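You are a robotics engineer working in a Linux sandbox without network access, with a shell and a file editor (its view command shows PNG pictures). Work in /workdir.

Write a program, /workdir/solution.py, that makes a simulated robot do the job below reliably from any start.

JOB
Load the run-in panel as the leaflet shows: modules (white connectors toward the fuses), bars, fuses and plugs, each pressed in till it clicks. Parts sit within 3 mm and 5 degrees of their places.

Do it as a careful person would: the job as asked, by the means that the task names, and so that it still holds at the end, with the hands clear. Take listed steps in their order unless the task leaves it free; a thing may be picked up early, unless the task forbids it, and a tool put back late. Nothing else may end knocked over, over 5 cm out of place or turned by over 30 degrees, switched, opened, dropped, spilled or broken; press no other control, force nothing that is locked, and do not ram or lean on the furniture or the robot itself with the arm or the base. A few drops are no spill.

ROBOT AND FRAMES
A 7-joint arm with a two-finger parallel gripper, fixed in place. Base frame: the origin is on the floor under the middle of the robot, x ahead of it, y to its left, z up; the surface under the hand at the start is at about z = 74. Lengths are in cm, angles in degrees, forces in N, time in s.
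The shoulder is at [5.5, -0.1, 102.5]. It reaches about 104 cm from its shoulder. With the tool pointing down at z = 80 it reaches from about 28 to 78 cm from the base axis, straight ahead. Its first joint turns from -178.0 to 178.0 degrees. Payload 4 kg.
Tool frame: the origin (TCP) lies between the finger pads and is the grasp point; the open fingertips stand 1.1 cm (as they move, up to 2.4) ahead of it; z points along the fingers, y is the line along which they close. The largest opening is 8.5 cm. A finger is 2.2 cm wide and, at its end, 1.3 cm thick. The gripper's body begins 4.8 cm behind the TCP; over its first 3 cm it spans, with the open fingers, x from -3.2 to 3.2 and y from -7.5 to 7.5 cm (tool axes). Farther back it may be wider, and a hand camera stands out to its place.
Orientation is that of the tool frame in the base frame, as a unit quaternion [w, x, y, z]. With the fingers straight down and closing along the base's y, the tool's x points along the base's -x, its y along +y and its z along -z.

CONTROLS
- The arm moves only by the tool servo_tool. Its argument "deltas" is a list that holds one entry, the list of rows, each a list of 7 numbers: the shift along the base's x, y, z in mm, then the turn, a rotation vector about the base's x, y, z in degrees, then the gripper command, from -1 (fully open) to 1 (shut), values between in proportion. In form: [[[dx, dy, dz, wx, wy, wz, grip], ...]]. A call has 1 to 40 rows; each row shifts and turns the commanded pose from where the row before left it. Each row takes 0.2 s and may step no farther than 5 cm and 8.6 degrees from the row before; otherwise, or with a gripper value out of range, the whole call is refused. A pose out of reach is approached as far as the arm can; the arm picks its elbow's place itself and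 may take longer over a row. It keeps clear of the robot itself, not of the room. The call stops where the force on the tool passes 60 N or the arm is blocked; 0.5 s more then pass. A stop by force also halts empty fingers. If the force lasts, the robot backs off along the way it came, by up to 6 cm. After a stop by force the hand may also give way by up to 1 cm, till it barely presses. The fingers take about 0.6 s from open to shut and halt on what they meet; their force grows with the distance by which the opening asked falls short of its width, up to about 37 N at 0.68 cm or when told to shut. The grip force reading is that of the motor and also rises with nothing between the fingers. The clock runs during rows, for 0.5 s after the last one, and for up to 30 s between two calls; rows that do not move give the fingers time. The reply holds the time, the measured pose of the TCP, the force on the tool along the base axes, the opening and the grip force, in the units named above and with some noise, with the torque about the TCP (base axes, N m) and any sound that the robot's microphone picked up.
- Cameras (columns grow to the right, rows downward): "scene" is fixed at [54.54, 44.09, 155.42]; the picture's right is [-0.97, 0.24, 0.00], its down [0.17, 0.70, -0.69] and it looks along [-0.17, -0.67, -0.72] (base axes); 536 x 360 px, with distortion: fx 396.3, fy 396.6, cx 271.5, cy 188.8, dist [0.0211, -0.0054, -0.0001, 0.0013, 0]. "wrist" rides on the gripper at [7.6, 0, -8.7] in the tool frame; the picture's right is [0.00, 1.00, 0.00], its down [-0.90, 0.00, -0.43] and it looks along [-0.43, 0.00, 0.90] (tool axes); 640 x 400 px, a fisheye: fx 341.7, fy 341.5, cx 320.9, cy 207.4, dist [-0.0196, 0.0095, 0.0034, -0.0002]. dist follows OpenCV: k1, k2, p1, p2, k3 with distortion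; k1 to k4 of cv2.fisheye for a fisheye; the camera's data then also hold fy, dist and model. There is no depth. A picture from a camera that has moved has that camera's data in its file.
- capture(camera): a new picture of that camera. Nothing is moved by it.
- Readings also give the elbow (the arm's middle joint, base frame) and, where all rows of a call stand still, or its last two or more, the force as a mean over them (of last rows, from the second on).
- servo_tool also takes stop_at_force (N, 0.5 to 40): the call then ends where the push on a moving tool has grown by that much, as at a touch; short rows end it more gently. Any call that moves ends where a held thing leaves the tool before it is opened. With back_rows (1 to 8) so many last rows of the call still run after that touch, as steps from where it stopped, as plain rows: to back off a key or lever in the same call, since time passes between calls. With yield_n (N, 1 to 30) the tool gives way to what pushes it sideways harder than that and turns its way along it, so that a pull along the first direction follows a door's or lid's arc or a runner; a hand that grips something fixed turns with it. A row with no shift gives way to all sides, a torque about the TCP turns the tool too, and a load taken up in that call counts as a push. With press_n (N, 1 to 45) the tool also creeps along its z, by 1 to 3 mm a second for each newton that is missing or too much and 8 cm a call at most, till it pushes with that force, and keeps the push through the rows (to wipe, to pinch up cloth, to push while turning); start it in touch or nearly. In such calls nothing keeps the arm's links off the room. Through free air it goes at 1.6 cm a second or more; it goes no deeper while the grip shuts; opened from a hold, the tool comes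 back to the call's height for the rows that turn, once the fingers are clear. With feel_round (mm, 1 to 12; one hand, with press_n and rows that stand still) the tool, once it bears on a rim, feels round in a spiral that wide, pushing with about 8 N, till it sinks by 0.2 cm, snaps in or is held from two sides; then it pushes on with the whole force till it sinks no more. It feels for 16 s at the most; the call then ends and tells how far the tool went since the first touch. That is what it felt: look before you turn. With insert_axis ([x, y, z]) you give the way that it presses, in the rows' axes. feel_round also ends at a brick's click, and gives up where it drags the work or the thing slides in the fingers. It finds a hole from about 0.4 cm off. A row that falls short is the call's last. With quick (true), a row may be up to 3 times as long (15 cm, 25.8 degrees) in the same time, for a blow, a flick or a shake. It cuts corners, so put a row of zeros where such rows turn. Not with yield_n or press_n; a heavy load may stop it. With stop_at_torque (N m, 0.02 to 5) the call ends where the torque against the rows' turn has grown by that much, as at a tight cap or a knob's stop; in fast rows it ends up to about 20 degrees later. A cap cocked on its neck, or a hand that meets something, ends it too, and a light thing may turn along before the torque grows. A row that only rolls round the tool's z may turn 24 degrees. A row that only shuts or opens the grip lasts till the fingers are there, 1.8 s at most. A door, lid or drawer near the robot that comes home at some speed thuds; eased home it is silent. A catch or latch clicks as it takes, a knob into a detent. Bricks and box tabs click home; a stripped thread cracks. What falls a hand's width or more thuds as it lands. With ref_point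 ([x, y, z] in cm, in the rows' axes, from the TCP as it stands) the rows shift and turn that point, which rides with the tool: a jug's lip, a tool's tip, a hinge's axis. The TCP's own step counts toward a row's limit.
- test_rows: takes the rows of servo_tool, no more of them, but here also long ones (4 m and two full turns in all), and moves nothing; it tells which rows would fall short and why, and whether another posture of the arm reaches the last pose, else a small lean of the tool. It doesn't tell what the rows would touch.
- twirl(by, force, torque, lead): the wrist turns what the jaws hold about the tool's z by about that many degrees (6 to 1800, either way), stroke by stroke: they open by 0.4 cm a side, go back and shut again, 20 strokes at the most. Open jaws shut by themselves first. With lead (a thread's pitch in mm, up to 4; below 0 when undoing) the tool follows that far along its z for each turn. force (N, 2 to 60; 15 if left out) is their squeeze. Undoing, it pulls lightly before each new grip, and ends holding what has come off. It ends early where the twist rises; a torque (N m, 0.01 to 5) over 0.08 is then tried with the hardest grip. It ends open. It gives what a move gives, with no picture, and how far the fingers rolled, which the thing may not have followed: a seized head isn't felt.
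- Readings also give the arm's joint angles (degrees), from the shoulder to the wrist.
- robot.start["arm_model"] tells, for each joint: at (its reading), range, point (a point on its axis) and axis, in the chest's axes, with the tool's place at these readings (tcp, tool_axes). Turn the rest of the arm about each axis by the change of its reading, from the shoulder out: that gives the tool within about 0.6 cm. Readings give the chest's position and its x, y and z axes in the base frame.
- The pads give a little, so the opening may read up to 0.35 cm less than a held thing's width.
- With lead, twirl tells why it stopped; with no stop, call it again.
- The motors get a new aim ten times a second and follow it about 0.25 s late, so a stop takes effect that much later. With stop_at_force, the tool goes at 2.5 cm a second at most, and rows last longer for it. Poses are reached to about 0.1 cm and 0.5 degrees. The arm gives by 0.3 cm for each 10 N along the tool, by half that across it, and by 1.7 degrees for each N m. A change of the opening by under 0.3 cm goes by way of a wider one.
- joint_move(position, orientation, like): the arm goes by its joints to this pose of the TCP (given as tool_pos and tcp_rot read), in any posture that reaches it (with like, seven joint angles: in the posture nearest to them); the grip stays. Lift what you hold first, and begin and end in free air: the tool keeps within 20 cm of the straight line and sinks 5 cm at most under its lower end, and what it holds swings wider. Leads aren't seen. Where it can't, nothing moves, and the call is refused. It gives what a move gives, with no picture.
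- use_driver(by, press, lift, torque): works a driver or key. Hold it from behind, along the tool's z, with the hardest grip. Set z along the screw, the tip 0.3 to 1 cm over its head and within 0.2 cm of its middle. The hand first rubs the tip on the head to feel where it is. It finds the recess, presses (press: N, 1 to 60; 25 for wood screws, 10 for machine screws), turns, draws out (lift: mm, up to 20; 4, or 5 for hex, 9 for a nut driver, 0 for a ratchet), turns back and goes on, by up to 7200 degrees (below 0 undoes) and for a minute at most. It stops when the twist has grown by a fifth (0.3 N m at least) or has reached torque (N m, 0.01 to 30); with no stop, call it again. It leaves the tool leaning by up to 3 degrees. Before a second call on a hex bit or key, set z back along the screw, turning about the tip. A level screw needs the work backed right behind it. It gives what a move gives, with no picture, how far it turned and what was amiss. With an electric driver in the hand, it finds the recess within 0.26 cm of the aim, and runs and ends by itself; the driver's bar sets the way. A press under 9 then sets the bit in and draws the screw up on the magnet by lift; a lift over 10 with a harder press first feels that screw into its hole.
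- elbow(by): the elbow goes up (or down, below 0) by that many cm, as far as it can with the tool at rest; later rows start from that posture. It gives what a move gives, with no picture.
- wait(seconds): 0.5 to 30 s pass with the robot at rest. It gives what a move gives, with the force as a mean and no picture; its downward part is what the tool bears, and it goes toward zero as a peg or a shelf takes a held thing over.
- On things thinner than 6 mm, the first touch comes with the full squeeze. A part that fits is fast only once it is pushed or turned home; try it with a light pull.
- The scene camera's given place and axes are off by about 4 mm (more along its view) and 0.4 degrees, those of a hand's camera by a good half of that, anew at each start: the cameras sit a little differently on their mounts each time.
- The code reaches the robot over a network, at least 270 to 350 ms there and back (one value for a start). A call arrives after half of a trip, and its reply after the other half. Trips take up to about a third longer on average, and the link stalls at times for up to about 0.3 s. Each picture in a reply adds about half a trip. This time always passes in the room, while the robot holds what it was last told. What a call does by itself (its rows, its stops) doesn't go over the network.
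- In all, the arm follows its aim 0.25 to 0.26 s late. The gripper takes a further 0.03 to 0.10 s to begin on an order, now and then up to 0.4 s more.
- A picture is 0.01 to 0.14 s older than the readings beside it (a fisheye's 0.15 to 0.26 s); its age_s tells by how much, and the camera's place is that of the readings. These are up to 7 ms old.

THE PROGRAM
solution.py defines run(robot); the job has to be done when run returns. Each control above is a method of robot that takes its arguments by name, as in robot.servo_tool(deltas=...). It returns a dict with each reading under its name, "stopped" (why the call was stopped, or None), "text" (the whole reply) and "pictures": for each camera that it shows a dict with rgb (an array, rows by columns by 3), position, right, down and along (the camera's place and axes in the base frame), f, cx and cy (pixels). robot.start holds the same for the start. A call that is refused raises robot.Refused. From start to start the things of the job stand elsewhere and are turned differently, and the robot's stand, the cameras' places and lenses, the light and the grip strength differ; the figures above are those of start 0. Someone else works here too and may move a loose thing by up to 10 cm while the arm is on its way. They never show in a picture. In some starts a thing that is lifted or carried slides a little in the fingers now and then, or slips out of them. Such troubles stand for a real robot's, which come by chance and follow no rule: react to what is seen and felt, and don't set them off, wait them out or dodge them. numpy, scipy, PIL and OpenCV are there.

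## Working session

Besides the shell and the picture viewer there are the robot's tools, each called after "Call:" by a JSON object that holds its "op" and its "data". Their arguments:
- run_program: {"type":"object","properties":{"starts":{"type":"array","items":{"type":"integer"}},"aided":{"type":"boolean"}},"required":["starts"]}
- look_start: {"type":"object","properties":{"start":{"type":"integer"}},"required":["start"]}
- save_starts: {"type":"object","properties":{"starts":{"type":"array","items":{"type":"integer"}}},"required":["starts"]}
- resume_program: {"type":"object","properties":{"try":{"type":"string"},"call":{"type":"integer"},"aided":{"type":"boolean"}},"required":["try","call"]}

Start 0 reads:
t: 0.0
tool_pos: [11.36, -35.85, 109.86]
tcp_rot: [0.0, 0.0, 1.0, 0.0]
contact_force: [0.5, 0.9, -0.1]
torque: [0.01, 0.02, -0.04]
finger_gap: 8.52
finger_force: 0.1
joint angles: [-81.2, 6.8, 0.5, 89.4, -0.1, 83.7, -98.2]
elbow: [6.03, -5.35, 144.56]
chest position: [0.01, -0.01, 102.48]
chest axes: [[1.0, 0.0, 0.0], [0.0, 1.0, 0.0], [0.0, 0.0, 1.0]]
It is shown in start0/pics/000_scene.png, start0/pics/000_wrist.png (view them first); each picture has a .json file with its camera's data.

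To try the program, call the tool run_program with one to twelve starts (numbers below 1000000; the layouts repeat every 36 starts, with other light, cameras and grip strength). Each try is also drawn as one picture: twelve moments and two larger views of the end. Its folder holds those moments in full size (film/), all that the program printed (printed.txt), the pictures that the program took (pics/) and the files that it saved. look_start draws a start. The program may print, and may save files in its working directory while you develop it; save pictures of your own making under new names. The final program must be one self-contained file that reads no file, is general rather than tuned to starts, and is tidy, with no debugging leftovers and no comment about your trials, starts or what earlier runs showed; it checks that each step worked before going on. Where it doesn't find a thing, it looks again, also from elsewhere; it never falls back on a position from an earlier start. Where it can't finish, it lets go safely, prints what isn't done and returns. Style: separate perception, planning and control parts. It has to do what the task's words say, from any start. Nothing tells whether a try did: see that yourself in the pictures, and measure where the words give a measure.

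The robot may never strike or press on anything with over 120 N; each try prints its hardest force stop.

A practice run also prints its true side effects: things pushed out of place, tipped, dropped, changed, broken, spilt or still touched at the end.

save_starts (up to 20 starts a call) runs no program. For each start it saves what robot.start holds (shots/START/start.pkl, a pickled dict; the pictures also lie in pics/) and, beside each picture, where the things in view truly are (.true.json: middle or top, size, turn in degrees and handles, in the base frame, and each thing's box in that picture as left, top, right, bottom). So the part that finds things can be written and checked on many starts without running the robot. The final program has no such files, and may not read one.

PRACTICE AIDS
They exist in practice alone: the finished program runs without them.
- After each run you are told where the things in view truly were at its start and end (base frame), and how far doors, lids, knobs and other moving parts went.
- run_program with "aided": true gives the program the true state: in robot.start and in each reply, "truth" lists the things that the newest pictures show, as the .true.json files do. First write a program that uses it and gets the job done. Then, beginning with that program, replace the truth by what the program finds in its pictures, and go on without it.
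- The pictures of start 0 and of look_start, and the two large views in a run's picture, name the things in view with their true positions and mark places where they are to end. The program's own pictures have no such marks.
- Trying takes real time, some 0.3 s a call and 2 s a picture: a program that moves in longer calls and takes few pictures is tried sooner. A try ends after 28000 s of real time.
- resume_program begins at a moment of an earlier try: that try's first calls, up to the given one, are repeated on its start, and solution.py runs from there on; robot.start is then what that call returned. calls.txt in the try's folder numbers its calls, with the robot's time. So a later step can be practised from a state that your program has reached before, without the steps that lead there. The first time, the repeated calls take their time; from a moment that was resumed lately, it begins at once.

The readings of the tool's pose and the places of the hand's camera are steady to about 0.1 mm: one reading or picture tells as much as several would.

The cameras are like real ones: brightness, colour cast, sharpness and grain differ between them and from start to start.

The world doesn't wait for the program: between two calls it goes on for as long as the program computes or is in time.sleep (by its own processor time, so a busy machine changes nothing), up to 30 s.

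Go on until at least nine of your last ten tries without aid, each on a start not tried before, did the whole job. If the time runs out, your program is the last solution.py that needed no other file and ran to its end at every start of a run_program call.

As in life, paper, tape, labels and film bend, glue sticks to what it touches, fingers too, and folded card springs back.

```bash
cd /workdir; ls -laR . | head -50; cat start0/pics/*.json; nproc; free -g; python3 --version
```

```text
.:
total 16
drwxr-xr-x  4 agent agent 4096 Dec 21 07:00 .
drwxr-xr-x 22 root  root  4096 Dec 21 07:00 ..
drwxr-xr-x  2 agent agent 4096 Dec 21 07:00 pics
drwxr-xr-x  3 agent agent 4096 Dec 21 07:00 start0

./pics:
total 8
drwxr-xr-x 2 agent agent 4096 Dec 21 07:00 .
drwxr-xr-x 4 agent agent 4096 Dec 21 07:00 ..

./start0:
total 12
drwxr-xr-x 3 agent agent 4096 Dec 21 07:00 .
drwxr-xr-x 4 agent agent 4096 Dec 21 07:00 ..
drwxr-xr-x 2 agent agent 4096 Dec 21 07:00 pics

./start0/pics:
total 644
drwxr-xr-x 2 agent agent   4096 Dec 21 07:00 .
drwxr-xr-x 3 agent agent   4096 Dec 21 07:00 ..
-rw-r--r-- 1 agent agent    271 Jan  1  1970 000_scene.json
-rw-r--r-- 1 agent agent 283720 Jan  1  1970 000_scene.png
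-rw-r--r-- 1 agent agent    270 Jan  1  1970 000_wrist.json
-rw-r--r-- 1 agent agent 355135 Jan  1  1970 000_wrist.png
{"position": [54.54, 44.09, 155.42], "right": [-0.971, 0.239, 0.0], "down": [0.172, 0.6988, -0.6943], "along": [-0.1659, -0.6742, -0.7197], "f": 396.3, "cx": 271.5, "cy": 188.8, "fy": 396.6, "dist": [0.0211, -0.0054, -0.0001, 0.0013, 0], "model": "radial", "age_s": 0.05}{"position": [3.77, -35.88, 118.58], "right": [0.001, 1.0, 0.0002], "down": [0.9022, -0.0009, 0.4314], "along": [0.4314, -0.0002, -0.9022], "f": 341.7, "cx": 320.9, "cy": 207.4, "fy": 341.5, "dist": [-0.0196, 0.0095, 0.0034, -0.0002], "model": "fisheye", "age_s": 0.194}2
               total        used        free      shared  buff/cache   available
Mem:               3           0           3           0           0           3
Swap:              0           0           0
Python 3.13.15
```

View /workdir/start0/pics/000_scene.png

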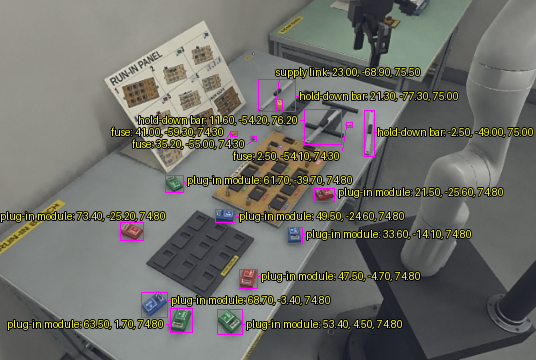

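View /workdir/start0/pics/000_wrist.png

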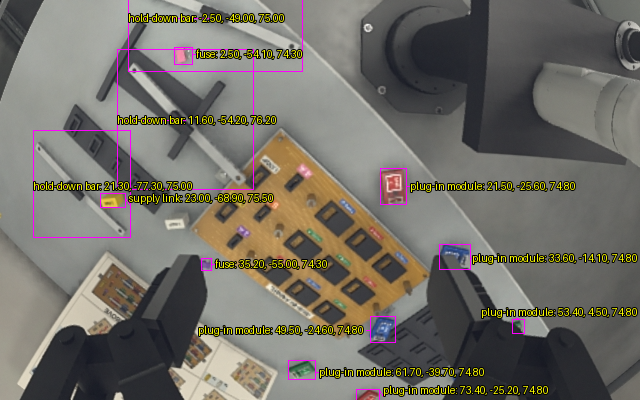

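Call:
{"op": "save_starts", "data": {"starts": [0,1,2,3,4,5,6,7,8,9,10,11,12,13,14,15,16,17,18,19]}}

```text
shots/0: start.pkl, pics/000_scene.true.json, pics/000_wrist.true.json
shots/1: start.pkl, pics/000_scene.true.json, pics/000_wrist.true.json
shots/2: start.pkl, pics/000_scene.true.json, pics/000_wrist.true.json
shots/3: start.pkl, pics/000_scene.true.json, pics/000_wrist.true.json
shots/4: start.pkl, pics/000_scene.true.json, pics/000_wrist.true.json
shots/5: start.pkl, pics/000_scene.true.json, pics/000_wrist.true.json
shots/6: start.pkl, pics/000_scene.true.json, pics/000_wrist.true.json
shots/7: start.pkl, pics/000_scene.true.json, pics/000_wrist.true.json
shots/8: start.pkl, pics/000_scene.true.json, pics/000_wrist.true.json
shots/9: start.pkl, pics/000_scene.true.json, pics/000_wrist.true.json
shots/10: start.pkl, pics/000_scene.true.json, pics/000_wrist.true.json
shots/11: start.pkl, pics/000_scene.true.json, pics/000_wrist.true.json
shots/12: start.pkl, pics/000_scene.true.json, pics/000_wrist.true.json
shots/13: start.pkl, pics/000_scene.true.json, pics/000_wrist.true.json
shots/14: start.pkl, pics/000_scene.true.json, pics/000_wrist.true.json
shots/15: start.pkl, pics/000_scene.true.json, pics/000_wrist.true.json
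shots/16: start.pkl, pics/000_scene.true.json, pics/000_wrist.true.json
shots/17: start.pkl, pics/000_scene.true.json, pics/000_wrist.true.json
shots/18: start.pkl, pics/000_scene.true.json, pics/000_wrist.true.json
shots/19: start.pkl, pics/000_scene.true.json, pics/000_wrist.true.json
```

Call:
{"op": "save_starts", "data": {"starts": [20,21,22,23,24,25,26,27,28,29,30,31,32,33,34,35]}}

```text
shots/20: start.pkl, pics/000_scene.true.json, pics/000_wrist.true.json
shots/21: start.pkl, pics/000_scene.true.json, pics/000_wrist.true.json
shots/22: start.pkl, pics/000_scene.true.json, pics/000_wrist.true.json
shots/23: start.pkl, pics/000_scene.true.json, pics/000_wrist.true.json
shots/24: start.pkl, pics/000_scene.true.json, pics/000_wrist.true.json
shots/25: start.pkl, pics/000_scene.true.json, pics/000_wrist.true.json
shots/26: start.pkl, pics/000_scene.true.json, pics/000_wrist.true.json
shots/27: start.pkl, pics/000_scene.true.json, pics/000_wrist.true.json
shots/28: start.pkl, pics/000_scene.true.json, pics/000_wrist.true.json
shots/29: start.pkl, pics/000_scene.true.json, pics/000_wrist.true.json
shots/30: start.pkl, pics/000_scene.true.json, pics/000_wrist.true.json
shots/31: start.pkl, pics/000_scene.true.json, pics/000_wrist.true.json
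shots/32: start.pkl, pics/000_scene.true.json, pics/000_wrist.true.json
shots/33: start.pkl, pics/000_scene.true.json, pics/000_wrist.true.json
shots/34: start.pkl, pics/000_scene.true.json, pics/000_wrist.true.json
shots/35: start.pkl, pics/000_scene.true.json, pics/000_wrist.true.json
```

```bash
cd /workdir; ls -R shots/0; cat shots/0/pics/000_scene.true.json; echo; cat shots/0/pics/000_wrist.true.json; python3 -c "
import pickle
d=pickle.load(open('shots/0/start.pkl','rb'))
for k,v in d.items():
    if k=='pictures':
        for c,p in v.items():
            print(c,{a:(b if a!='rgb' else b.shape) for a,b in p.items()})
    else: print(k,v)
"; pip list 2>/dev/null
```

```text
shots/0:
pics
start.pkl

shots/0/pics:
000_scene.json
000_scene.png
000_scene.true.json
000_wrist.json
000_wrist.png
000_wrist.true.json
{"time_s": 0.0, "things": [{"name": "plug-in module", "centre": [63.5, 1.7, 74.8], "size": [4.6, 3.2, 1.8], "yaw": 66.0, "tilt": 8, "foot_top_z": [73.6, 76.1], "box": [170, 308, 192, 332]}, {"name": "plug-in module", "centre": [53.4, 4.5, 74.8], "size": [4.6, 3.2, 1.8], "yaw": 122.0, "tilt": 8, "foot_top_z": [73.6, 76.1], "box": [217, 309, 242, 334]}, {"name": "plug-in module", "centre": [61.7, -39.7, 74.8], "size": [4.6, 3.2, 1.8], "yaw": -64.0, "tilt": 8, "foot_top_z": [73.6, 76.1], "box": [165, 175, 183, 192]}, {"name": "plug-in module", "centre": [68.7, -3.4, 74.8], "size": [4.6, 3.2, 1.8], "yaw": -151.0, "tilt": 8, "foot_top_z": [73.6, 76.1], "box": [141, 292, 167, 317]}, {"name": "plug-in module", "centre": [33.6, -14.1, 74.8], "size": [4.6, 3.2, 1.8], "yaw": 80.0, "tilt": 8, "foot_top_z": [73.6, 76.1], "box": [287, 227, 302, 243]}, {"name": "plug-in module", "centre": [49.5, -24.6, 74.8], "size": [4.6, 3.2, 1.8], "yaw": -17.0, "tilt": 8, "foot_top_z":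 [73.6, 76.1], "box": [215, 209, 235, 222]}, {"name": "plug-in module", "centre": [47.5, -4.7, 74.8], "size": [4.6, 3.2, 1.8], "yaw": 65.0, "tilt": 8, "foot_top_z": [73.6, 76.1], "box": [239, 269, 257, 288]}, {"name": "plug-in module", "centre": [21.5, -25.6, 74.8], "size": [4.6, 3.2, 1.8], "yaw": 9.0, "tilt": 8, "foot_top_z": [73.6, 76.1], "box": [314, 188, 334, 201]}, {"name": "plug-in module", "centre": [73.4, -25.2, 74.8], "size": [4.6, 3.2, 1.8], "yaw": -37.0, "tilt": 8, "foot_top_z": [73.6, 76.1], "box": [120, 222, 143, 240]}, {"name": "hold-down bar", "centre": [11.6, -54.2, 76.2], "size": [23.4, 1.4, 2.0], "yaw": -137.0, "tilt": 4, "foot_top_z": [74.4, 77.9], "box": [304, 109, 341, 144]}, {"name": "hold-down bar", "centre": [-2.5, -49.0, 75.0], "size": [23.4, 1.4, 2.0], "yaw": 62.0, "tilt": 0, "foot_top_z": [74.0, 76.0], "box": [364, 110, 374, 156]}, {"name": "hold-down bar", "centre": [21.3, -77.3, 75.0], "size": [23.4, 1.4, 2.0], "yaw": -136.0, "tilt": 0, "foot_top_z": [74.0, 76.0], "box": [258, 79, 295, 111]}, {"name": "fuse", "centre": [35.2, -55.0, 74.3], "size": [0.5, 1.9, 1.9], "yaw": -14.0, "tilt": 90, "foot_top_z": [74.0, 74.5], "box": [251, 136, 256, 141]}, {"name": "fuse", "centre": [41.0, -59.3, 74.3], "size": [0.5, 1.9, 1.9], "yaw": 115.0, "tilt": 90, "foot_top_z": [74.0, 74.5], "box": [230, 131, 237, 136]}, {"name": "fuse", "centre": [2.5, -54.1, 74.3], "size": [0.5, 1.9, 1.9], "yaw": -84.0, "tilt": 90, "foot_top_z": [74.0, 74.5], "box": [346, 122, 352, 127]}, {"name": "supply link", "centre": [23.0, -68.9, 75.5], "size": [1.6, 3.2, 3.0], "yaw": -178.0, "tilt": 0, "foot_top_z": [74.0, 77.0], "box": [276, 99, 282, 111]}]}
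{"time_s": 0.0, "things": [{"name": "plug-in module", "centre": [63.5, 1.7, 74.8], "size": [4.6, 3.2, 1.8], "yaw": 66.0, "tilt": 8, "foot_top_z": [73.6, 76.1]}, {"name": "plug-in module", "centre": [53.4, 4.5, 74.8], "size": [4.6, 3.2, 1.8], "yaw": 122.0, "tilt": 8, "foot_top_z": [73.6, 76.1], "box": [512, 319, 524, 333]}, {"name": "plug-in module", "centre": [61.7, -39.7, 74.8], "size": [4.6, 3.2, 1.8], "yaw": -64.0, "tilt": 8, "foot_top_z": [73.6, 76.1], "box": [288, 360, 315, 379]}, {"name": "plug-in module", "centre": [68.7, -3.4, 74.8], "size": [4.6, 3.2, 1.8], "yaw": -151.0, "tilt": 8, "foot_top_z": [73.6, 76.1]}, {"name": "plug-in module", "centre": [33.6, -14.1, 74.8], "size": [4.6, 3.2, 1.8], "yaw": 80.0, "tilt": 8, "foot_top_z": [73.6, 76.1], "box": [439, 244, 470, 269]}, {"name": "plug-in module", "centre": [49.5, -24.6, 74.8], "size": [4.6, 3.2, 1.8], "yaw": -17.0, "tilt": 8, "foot_top_z": [73.6, 76.1], "box": [370, 316, 395, 342]}, {"name": "plug-in module", "centre": [47.5, -4.7, 74.8], "size": [4.6, 3.2, 1.8], "yaw": 65.0, "tilt": 8, "foot_top_z": [73.6, 76.1]}, {"name": "plug-in module", "centre": [21.5, -25.6, 74.8], "size": [4.6, 3.2, 1.8], "yaw": 9.0, "tilt": 8, "foot_top_z": [73.6, 76.1], "box": [380, 168, 406, 204]}, {"name": "plug-in module", "centre": [73.4, -25.2, 74.8], "size": [4.6, 3.2, 1.8], "yaw": -37.0, "tilt": 8, "foot_top_z": [73.6, 76.1], "box": [356, 389, 379, 403]}, {"name": "hold-down bar", "centre": [11.6, -54.2, 76.2], "size": [23.4, 1.4, 2.0], "yaw": -137.0, "tilt": 4, "foot_top_z": [74.4, 77.9], "box": [117, 49, 253, 189]}, {"name": "hold-down bar", "centre": [-2.5, -49.0, 75.0], "size": [23.4, 1.4, 2.0], "yaw": 62.0, "tilt": 0, "foot_top_z": [74.0, 76.0], "box": [128, -35, 302, 71]}, {"name": "hold-down bar", "centre": [21.3, -77.3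, 75.0], "size": [23.4, 1.4, 2.0], "yaw": -136.0, "tilt": 0, "foot_top_z": [74.0, 76.0], "box": [33, 130, 130, 237]}, {"name": "fuse", "centre": [35.2, -55.0, 74.3], "size": [0.5, 1.9, 1.9], "yaw": -14.0, "tilt": 90, "foot_top_z": [74.0, 74.5], "box": [201, 258, 211, 270]}, {"name": "fuse", "centre": [41.0, -59.3, 74.3], "size": [0.5, 1.9, 1.9], "yaw": 115.0, "tilt": 90, "foot_top_z": [74.0, 74.5]}, {"name": "fuse", "centre": [2.5, -54.1, 74.3], "size": [0.5, 1.9, 1.9], "yaw": -84.0, "tilt": 90, "foot_top_z": [74.0, 74.5], "box": [174, 47, 192, 64]}, {"name": "supply link", "centre": [23.0, -68.9, 75.5], "size": [1.6, 3.2, 3.0], "yaw": -178.0, "tilt": 0, "foot_top_z": [74.0, 77.0], "box": [100, 193, 125, 207]}]}stopped None
text t: 0.0
tool_pos: [11.36, -35.85, 109.86]
tcp_rot: [0.0, 0.0, 1.0, 0.0]
contact_force: [0.5, 0.9, -0.1]
torque: [0.01, 0.02, -0.04]
finger_gap: 8.52
finger_force: 0.1
joint angles: [-81.2, 6.8, 0.5, 89.4, -0.1, 83.7, -98.2]
elbow: [6.03, -5.35, 144.56]
chest position: [0.01, -0.01, 102.48]
chest axes: [[1.0, 0.0, 0.0], [0.0, 1.0, 0.0], [0.0, 0.0, 1.0]]
t 0.0
tool_pos [11.36, -35.85, 109.86]
tcp_rot [0.0, 0.0, 1.0, 0.0]
contact_force [0.5, 0.9, -0.1]
torque [0.01, 0.02, -0.04]
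finger_gap 8.52
finger_force 0.1
joint angles [-81.2, 6.8, 0.5, 89.4, -0.1, 83.7, -98.2]
elbow [6.03, -5.35, 144.56]
chest position [0.01, -0.01, 102.48]
chest axes [[1.0, 0.0, 0.0], [0.0, 1.0, 0.0], [0.0, 0.0, 1.0]]
scene {'position': array([ 54.54,  44.09, 155.42]), 'right': array([-0.971,  0.239,  0.   ]), 'down': array([ 0.172 ,  0.6988, -0.6943]), 'along': array([-0.1659, -0.6742, -0.7197]), 'f': 396.3, 'cx': 271.5, 'cy': 188.8, 'fy': 396.6, 'dist': array([ 0.0211, -0.0054, -0.0001,  0.0013,  0.    ]), 'model': 'radial', 'age_s': 0.05, 'rgb': (360, 536, 3)}
wrist {'position': array([  3.77, -35.88, 118.58]), 'right': array([1.e-03, 1.e+00, 2.e-04]), 'down': array([ 9.022e-01, -9.000e-04,  4.314e-01]), 'along': array([ 4.314e-01, -2.000e-04, -9.022e-01]), 'f': 341.7, 'cx': 320.9, 'cy': 207.4, 'fy': 341.5, 'dist': array([-0.0196,  0.0095,  0.0034, -0.0002]), 'model': 'fisheye', 'age_s': 0.194, 'rgb': (400, 640, 3)}
arm_model {'at': [-81.24, 6.83, 0.55, 89.43, -0.07, 83.75, -98.21], 'range': [[-175.0, 175.0], [-126.0, 126.0], [-175.0, 175.0], [2.0, 145.0], [-175.0, 175.0], [-117.0, 117.0], [-175.0, 175.0]], 'point': [[6.0, 0.0, -12.84], [5.47, -0.08, 0.0], [5.22, -2.65, 20.89], [6.23, -5.03, 41.78], [9.82, -25.45, 39.5], [11.34, -35.87, 38.35], [11.36, -35.86, 21.6]], 'axis': [[0.0, 0.0, 1.0], [0.9883, 0.1524, 0.0], [-0.0181, 0.1175, -0.9929], [0.9897, 0.143, -0.0011], [-0.142, 0.9839, 0.109], [0.9897, 0.1428, 0.0001], [0.0, -0.0001, 1.0]], 'slides': [False, False, False, False, False, False, False], 'tcp': [11.36, -35.86, 7.4], 'tool_axes': [[-1.0, 0.0, 0.0], [0.0, 1.0, 0.0001], [0.0, 0.0001, -1.0]]}
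```

```bash
cd /workdir; mkdir -p v; python3 -c "
from PIL import Image
for s in [0,1,2,3]:
    a=Image.open(f'shots/{s}/pics/000_scene.png').resize((1072,720),Image.LANCZOS)
    b=Image.open(f'shots/{s}/pics/000_wrist.png').resize((1152,720),Image.LANCZOS)
    c=Image.new('RGB',(1152,1440)); c.paste(a,(0,0)); c.paste(b,(0,720)); c.save(f'v/s{s}.png')
"
```

```text
(no output)
```

View /workdir/v/s0.png

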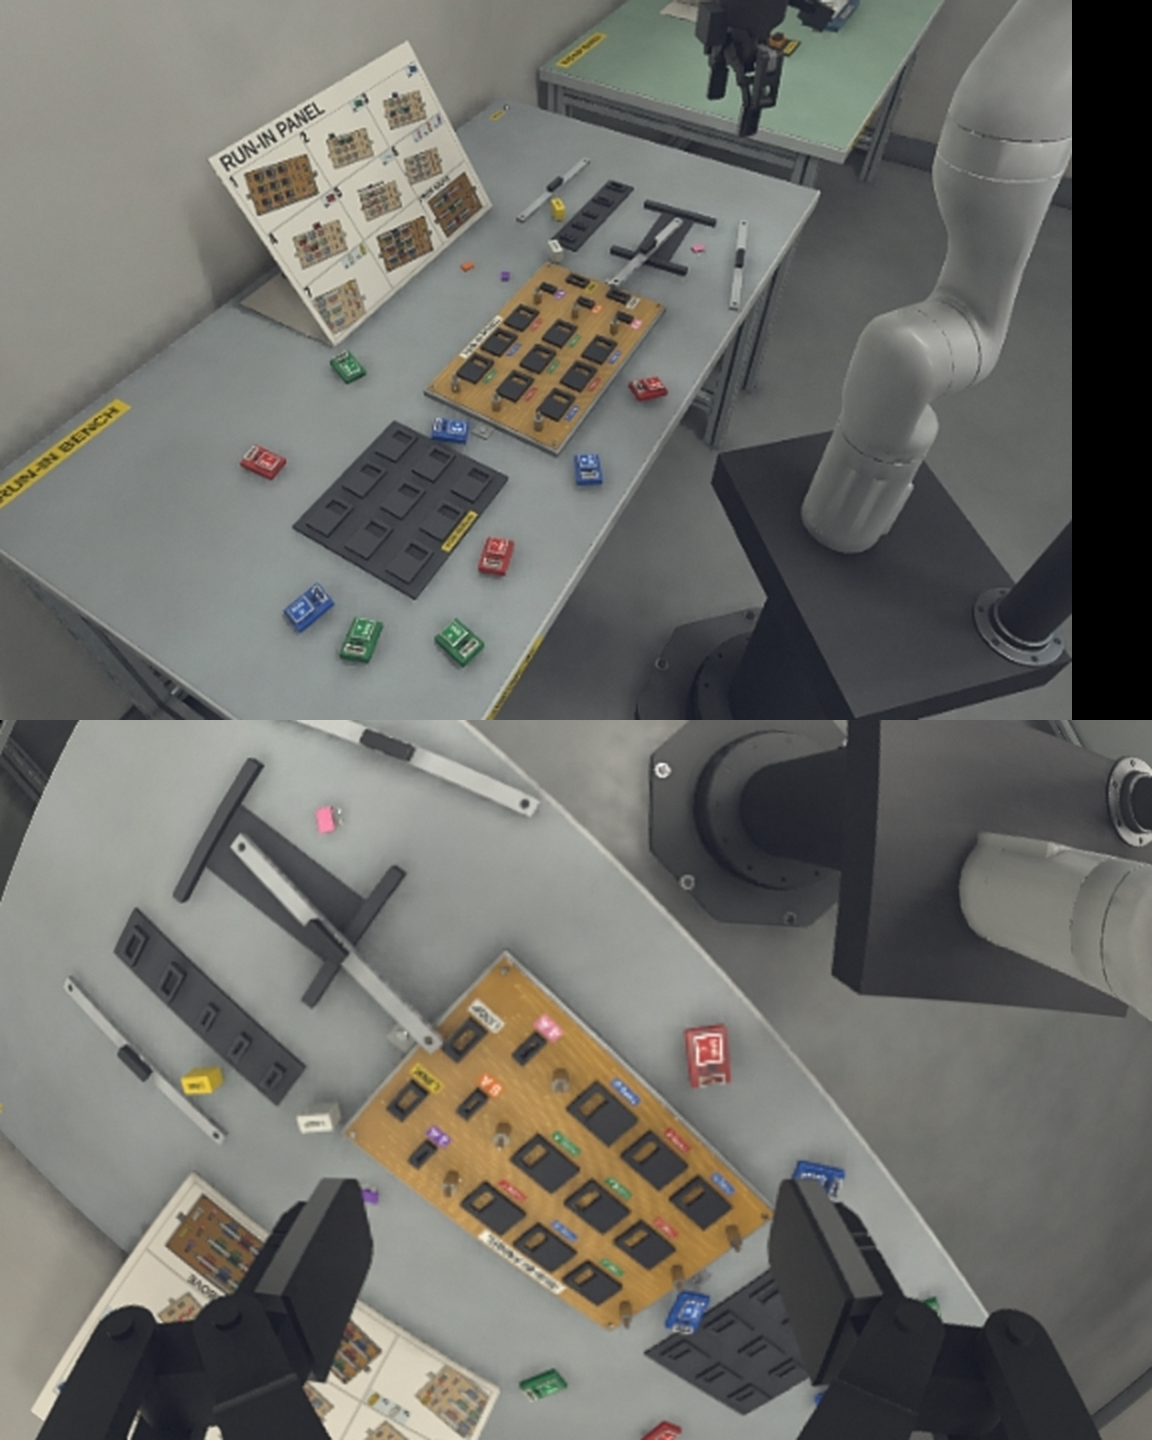

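View /workdir/v/s1.png

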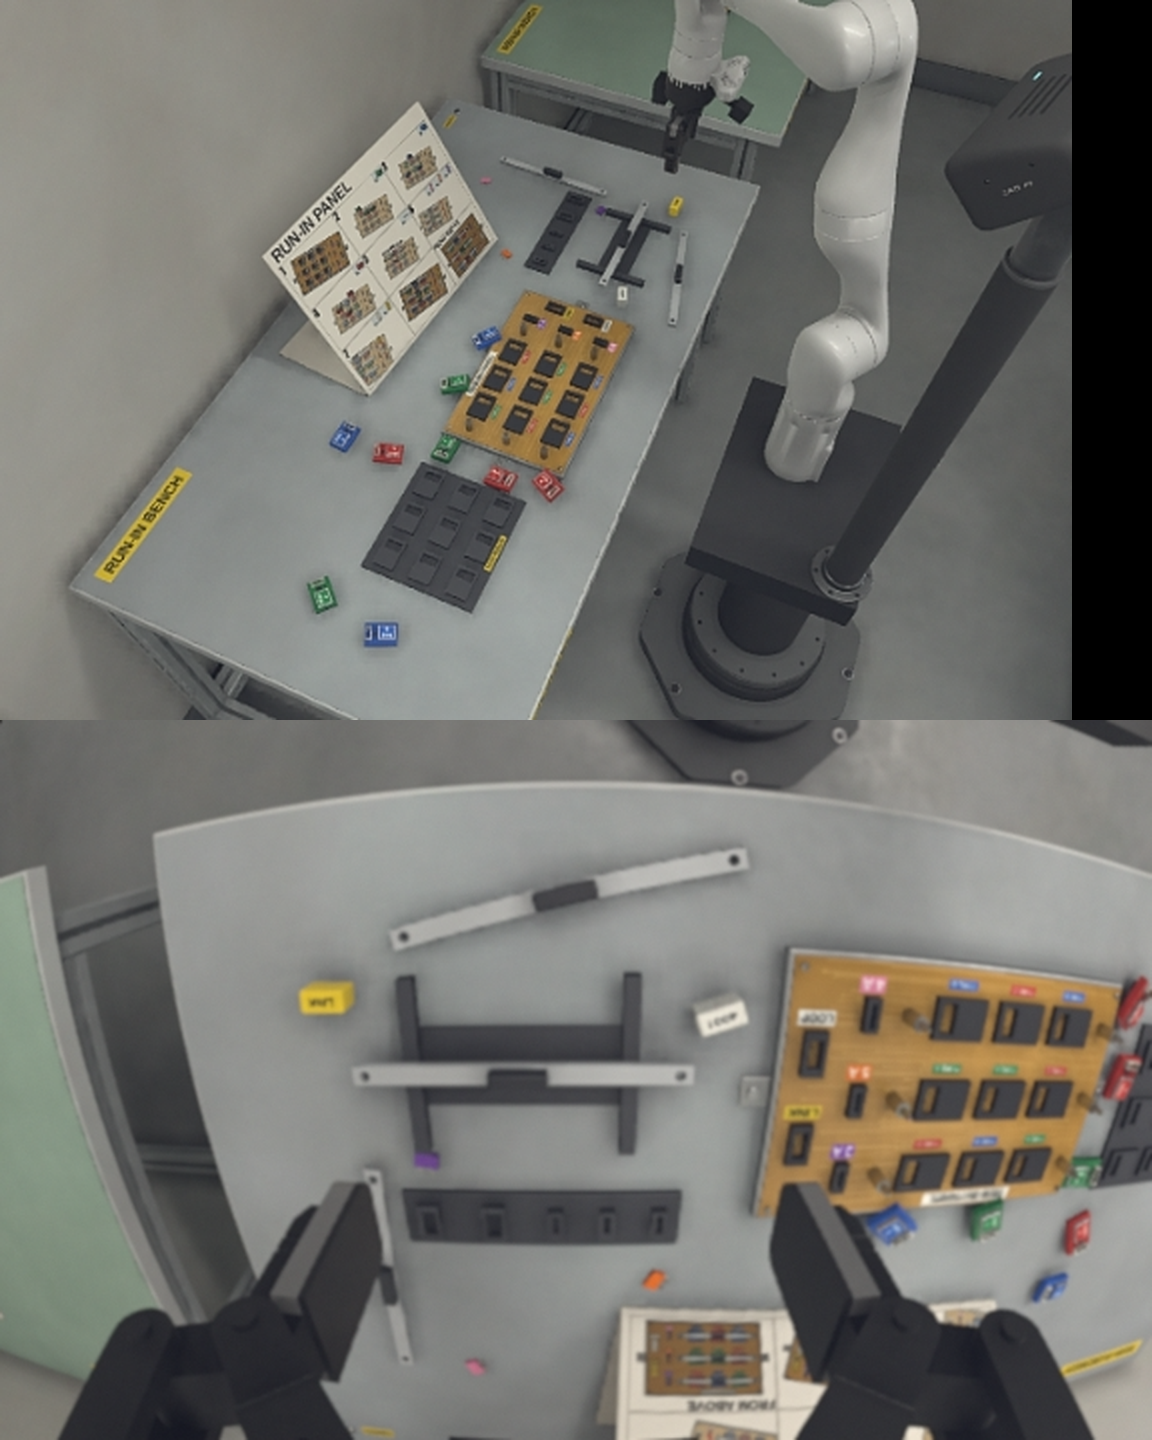

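```bash
cd /workdir; python3 -c "
from PIL import Image, ImageDraw
for k in range(3):
    c=Image.new('RGB',(536*3,360*4))
    for i in range(12):
        s=k*12+i
        a=Image.open(f'shots/{s}/pics/000_scene.png'); ImageDraw.Draw(a).text((5,5),str(s),fill='yellow')
        c.paste(a,((i%3)*536,(i//3)*360))
    c.save(f'v/all{k}.png')
"
python3 -c "
import json,pickle,collections
for s in range(36):
    d=pickle.load(open(f'shots/{s}/start.pkl','rb'))
    t=json.load(open(f'shots/{s}/pics/000_scene.true.json'))['things']
    print(s,d['tool_pos'],d['tcp_rot'],d['chest position'],d['pictures']['scene']['position'],d['pictures']['scene']['rgb'].shape, dict(collections.Counter((x['name'][:6],x['tilt']) for x in t)))
"
```

```text
0 [11.36, -35.85, 109.86] [0.0, 0.0, 1.0, 0.0] [0.01, -0.01, 102.48] [ 54.54  44.09 155.42] (360, 536, 3) {('plug-i', 8): 9, ('hold-d', 4): 1, ('hold-d', 0): 2, ('fuse', 90): 3, ('supply', 0): 1}
1 [38.36, -28.57, 104.1] [0.0, 0.0, 1.0, 0.0] [0.01, 0.01, 102.46] [ 13.05  88.31 203.37] (360, 536, 3) {('plug-i', 13): 1, ('plug-i', 8): 6, ('plug-i', 16): 1, ('plug-i', 23): 1, ('hold-d', 0): 3, ('fuse', 90): 3, ('supply', 0): 1}
2 [44.08, -28.53, 106.38] [0.0, 0.0, 1.0, 0.0] [-0.0, 0.01, 102.48] [-48.39 -71.11 144.04] (360, 536, 3) {('plug-i', 8): 7, ('plug-i', 16): 1, ('plug-i', 11): 1, ('hold-d', 0): 3, ('fuse', 90): 3, ('supply', 0): 1}
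3 [45.8, -4.14, 108.88] [0.001, 0.001, 1.0, 0.0] [-0.0, 0.01, 102.48] [-54.04 -45.5  154.4 ] (360, 536, 3) {('plug-i', 8): 8, ('plug-i', 18): 1, ('hold-d', 0): 3, ('fuse', 90): 3, ('supply', 0): 1}
4 [40.87, -21.06, 109.34] [0.0, 0.0, 1.0, 0.0] [0.01, 0.02, 102.47] [-47.54 -51.64 148.58] (360, 536, 3) {('plug-i', 8): 8, ('plug-i', 13): 1, ('hold-d', 90): 1, ('hold-d', 0): 2, ('fuse', 90): 2, ('fuse', 107): 1, ('supply', 0): 1}
5 [24.51, 38.94, 106.53] [0.0, 0.0, 1.0, 0.0] [-0.0, -0.0, 102.47] [  4.41 -58.53 151.42] (360, 536, 3) {('plug-i', 8): 7, ('plug-i', 25): 1, ('plug-i', 12): 1, ('hold-d', 0): 3, ('fuse', 90): 3, ('supply', 0): 1}
6 [14.2, -43.73, 104.75] [0.0, 0.0, 1.0, 0.0] [0.01, 0.0, 102.47] [ 38.08  50.42 160.45] (360, 536, 3) {('plug-i', 8): 6, ('plug-i', 24): 1, ('plug-i', 17): 1, ('plug-i', 22): 1, ('hold-d', 4): 1, ('hold-d', 0): 2, ('fuse', 90): 3, ('supply', 0): 1}
7 [18.24, -42.21, 103.22] [0.0, 0.0, 1.0, 0.0] [0.01, -0.0, 102.49] [ 58.41  40.4  164.79] (360, 536, 3) {('plug-i', 8): 6, ('plug-i', 14): 1, ('plug-i', 25): 1, ('plug-i', 12): 1, ('hold-d', 0): 3, ('fuse', 90): 2, ('fuse', 110): 1, ('supply', 0): 1}
8 [46.68, 3.62, 106.76] [0.001, 0.001, 1.0, 0.0] [-0.0, 0.02, 102.49] [-30.48 -58.55 166.17] (360, 536, 3) {('plug-i', 8): 6, ('plug-i', 7): 1, ('plug-i', 6): 1, ('plug-i', 30): 1, ('hold-d', 0): 2, ('hold-d', 5): 1, ('fuse', 90): 3, ('supply', 0): 1}
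9 [45.94, -1.72, 103.84] [0.0, 0.0, 1.0, 0.0] [0.0, 0.0, 102.47] [  3.77  56.7  177.04] (360, 536, 3) {('plug-i', 8): 6, ('plug-i', 17): 1, ('plug-i', 4): 1, ('plug-i', 0): 1, ('hold-d', 0): 3, ('fuse', 124): 1, ('fuse', 90): 2, ('supply', 0): 1}
10 [3.82, -45.83, 103.96] [0.0, 0.0, 1.0, 0.0] [0.02, 0.0, 102.5] [ 40.76  39.   173.77] (360, 536, 3) {('plug-i', 8): 5, ('plug-i', 15): 1, ('plug-i', 16): 2, ('plug-i', 0): 1, ('hold-d', 0): 2, ('hold-d', 4): 1, ('fuse', 90): 3, ('supply', 0): 1}
11 [53.81, -7.55, 101.01] [0.0, 0.0, 1.0, 0.0] [-0.01, 0.0, 102.49] [-43.34 -45.17 167.16] (360, 536, 3) {('plug-i', 8): 7, ('plug-i', 20): 1, ('plug-i', 6): 1, ('hold-d', 0): 3, ('fuse', 90): 3, ('supply', 0): 1}
12 [42.05, -18.6, 107.55] [0.0, 0.0, 1.0, 0.0] [-0.01, 0.0, 102.48] [-42.29 -37.25 160.99] (360, 536, 3) {('plug-i', 8): 9, ('hold-d', 0): 3, ('fuse', 90): 3, ('supply', 0): 1}
13 [50.24, -7.8, 105.47] [0.0, 0.0, 1.0, 0.0] [-0.0, -0.0, 102.49] [-51.84 -61.37 148.99] (360, 536, 3) {('plug-i', 8): 7, ('plug-i', 5): 1, ('plug-i', 13): 1, ('hold-d', 2): 1, ('hold-d', 0): 2, ('fuse', 90): 3, ('supply', 0): 1}
14 [37.34, -26.85, 108.31] [0.0, 0.0, 1.0, 0.0] [0.02, 0.01, 102.46] [-38.02 -43.05 150.66] (360, 536, 3) {('plug-i', 8): 7, ('plug-i', 21): 1, ('plug-i', 12): 1, ('hold-d', 0): 2, ('hold-d', 5): 1, ('fuse', 90): 2, ('fuse', 128): 1, ('supply', 90): 1}
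15 [44.96, 9.67, 105.07] [0.0, 0.0, 1.0, 0.0] [-0.01, -0.01, 102.48] [-45.93 -39.06 155.35] (360, 536, 3) {('plug-i', 8): 7, ('plug-i', 18): 1, ('plug-i', 0): 1, ('hold-d', 0): 3, ('fuse', 90): 3, ('supply', 0): 1}
16 [48.06, 25.38, 103.19] [0.0, 0.0, 1.0, 0.0] [-0.02, 0.0, 102.46] [-14.36  84.33 147.1 ] (360, 536, 3) {('plug-i', 8): 7, ('plug-i', 21): 1, ('plug-i', 23): 1, ('hold-d', 0): 2, ('hold-d', 5): 1, ('fuse', 90): 3, ('supply', 0): 1}
17 [46.0, 0.68, 110.3] [0.0, 0.0, 1.0, 0.0] [0.01, 0.01, 102.47] [ 13.31 -86.71 146.64] (360, 536, 3) {('plug-i', 8): 7, ('plug-i', 20): 1, ('plug-i', 16): 1, ('hold-d', 0): 3, ('fuse', 90): 2, ('fuse', 96): 1, ('supply', 0): 1}
18 [23.23, -39.69, 104.86] [0.0, 0.0, 1.0, 0.0] [-0.0, 0.0, 102.48] [ 32.08  57.95 187.13] (360, 536, 3) {('plug-i', 8): 8, ('plug-i', 21): 1, ('hold-d', 0): 3, ('fuse', 90): 1, ('fuse', 35): 1, ('fuse', 84): 1, ('supply', 0): 1}
19 [27.33, -40.25, 104.67] [0.0, 0.0, 1.0, -0.001] [0.0, -0.03, 102.5] [ 43.07  30.2  172.13] (360, 536, 3) {('plug-i', 8): 6, ('plug-i', 21): 1, ('plug-i', 17): 1, ('plug-i', 23): 1, ('hold-d', 4): 1, ('hold-d', 0): 2, ('fuse', 90): 3, ('supply', 0): 1}
20 [45.04, 9.28, 110.33] [0.0, 0.0, 1.0, 0.0] [0.01, 0.01, 102.47] [-31.7  -70.52 147.86] (360, 536, 3) {('plug-i', 8): 7, ('plug-i', 17): 1, ('plug-i', 22): 1, ('hold-d', 10): 1, ('hold-d', 0): 2, ('fuse', 90): 3, ('supply', 0): 1}
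21 [22.59, -35.58, 103.08] [0.0, 0.0, 1.0, 0.0] [-0.01, -0.01, 102.48] [-45.19 -73.68 142.4 ] (360, 536, 3) {('plug-i', 0): 1, ('plug-i', 13): 1, ('plug-i', 8): 7, ('hold-d', 0): 3, ('fuse', 90): 3, ('supply', 0): 1}
22 [9.11, -46.43, 100.7] [0.0, 0.0, 1.0, 0.0] [0.0, -0.0, 102.48] [ 50.88  52.41 147.08] (360, 536, 3) {('plug-i', 8): 8, ('plug-i', 14): 1, ('hold-d', 12): 1, ('hold-d', 5): 1, ('hold-d', 0): 1, ('fuse', 90): 2, ('fuse', 65): 1, ('supply', 0): 1}
23 [45.17, 8.62, 104.16] [0.0, 0.0, 1.0, 0.0] [-0.01, 0.0, 102.47] [  1.71  68.55 156.98] (360, 536, 3) {('plug-i', 8): 8, ('plug-i', 16): 1, ('hold-d', 0): 3, ('fuse', 90): 3, ('supply', 0): 1}
24 [11.63, -44.47, 100.28] [0.0, 0.0, 1.0, 0.0] [0.01, -0.02, 102.46] [ 70.36  37.18 144.41] (360, 536, 3) {('plug-i', 19): 1, ('plug-i', 8): 6, ('plug-i', 18): 1, ('plug-i', 21): 1, ('hold-d', 0): 2, ('hold-d', 90): 1, ('fuse', 90): 3, ('supply', 0): 1}
25 [46.1, -13.98, 102.1] [0.0, 0.0, 1.0, 0.0] [0.02, -0.01, 102.48] [-43.83 -46.14 168.47] (360, 536, 3) {('plug-i', 8): 8, ('plug-i', 17): 1, ('hold-d', 4): 1, ('hold-d', 0): 2, ('fuse', 90): 3, ('supply', 6): 1}
26 [50.74, -11.26, 102.67] [0.001, 0.0, 1.0, 0.0] [-0.01, 0.0, 102.48] [ 39.39  57.28 149.44] (360, 536, 3) {('plug-i', 8): 8, ('plug-i', 21): 1, ('hold-d', 0): 2, ('hold-d', 4): 1, ('fuse', 90): 3, ('supply', 0): 1}
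27 [43.08, 16.08, 109.15] [0.0, 0.0, 1.0, 0.0] [0.01, -0.01, 102.48] [-11.53  80.41 190.53] (360, 536, 3) {('plug-i', 8): 8, ('plug-i', 14): 1, ('hold-d', 0): 1, ('hold-d', 90): 1, ('hold-d', 2): 1, ('fuse', 90): 3, ('supply', 0): 1}
28 [44.68, -10.83, 103.46] [0.0, 0.0, 1.0, 0.0] [0.0, 0.0, 102.49] [-70.28 -35.88 146.49] (360, 536, 3) {('plug-i', 8): 9, ('hold-d', 0): 2, ('hold-d', 5): 1, ('fuse', 90): 3, ('supply', 0): 1}
29 [43.04, -16.17, 106.86] [0.0, 0.0, 1.0, 0.0] [0.0, 0.0, 102.48] [-55.69 -36.25 149.08] (360, 536, 3) {('plug-i', 8): 7, ('plug-i', 17): 1, ('plug-i', 12): 1, ('hold-d', 4): 1, ('hold-d', 0): 2, ('fuse', 90): 3, ('supply', 0): 1}
30 [45.98, -0.5, 107.9] [0.0, 0.0, 1.0, 0.0] [-0.01, 0.01, 102.48] [-44.24 -51.29 162.58] (360, 536, 3) {('plug-i', 8): 6, ('plug-i', 2): 1, ('plug-i', 13): 1, ('plug-i', 27): 1, ('hold-d', 3): 1, ('hold-d', 0): 1, ('hold-d', 5): 1, ('fuse', 131): 1, ('fuse', 90): 2, ('supply', 0): 1}
31 [33.04, -31.99, 109.78] [0.0, 0.0, 1.0, 0.0] [-0.01, 0.0, 102.5] [ 46.86  45.52 176.6 ] (360, 536, 3) {('plug-i', 8): 6, ('plug-i', 2): 1, ('plug-i', 11): 1, ('plug-i', 19): 1, ('hold-d', 0): 2, ('hold-d', 2): 1, ('fuse', 90): 3, ('supply', 0): 1}
32 [47.23, -26.91, 104.64] [0.0, 0.0, 1.0, -0.001] [0.01, -0.01, 102.47] [-26.42 -66.7  154.23] (360, 536, 3) {('plug-i', 8): 4, ('plug-i', 17): 1, ('plug-i', 0): 1, ('plug-i', 24): 1, ('plug-i', 12): 1, ('plug-i', 19): 1, ('hold-d', 0): 2, ('hold-d', 1): 1, ('fuse', 90): 3, ('supply', 0): 1}
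33 [20.58, -31.5, 110.02] [0.0, 0.0, 1.0, 0.0] [0.02, -0.02, 102.5] [ 57.39  62.39 146.97] (360, 536, 3) {('plug-i', 8): 7, ('plug-i', 3): 1, ('plug-i', 19): 1, ('hold-d', 0): 2, ('hold-d', 6): 1, ('fuse', 90): 3, ('supply', 0): 1}
34 [53.94, 6.59, 101.17] [0.0, 0.0, 1.0, 0.0] [0.01, 0.01, 102.49] [-61.29 -35.88 148.16] (360, 536, 3) {('plug-i', 15): 1, ('plug-i', 8): 8, ('hold-d', 12): 1, ('hold-d', 0): 1, ('hold-d', 1): 1, ('fuse', 90): 2, ('fuse', 75): 1, ('supply', 0): 1}
35 [49.52, -10.77, 105.15] [0.0, -0.001, 1.0, 0.0] [0.0, -0.03, 102.48] [  8.01 -84.7  142.98] (360, 536, 3) {('plug-i', 6): 1, ('plug-i', 8): 4, ('plug-i', 16): 2, ('plug-i', 14): 1, ('plug-i', 20): 1, ('hold-d', 6): 1, ('hold-d', 0): 1, ('hold-d', 4): 1, ('fuse', 90): 3, ('supply', 90): 1}
```

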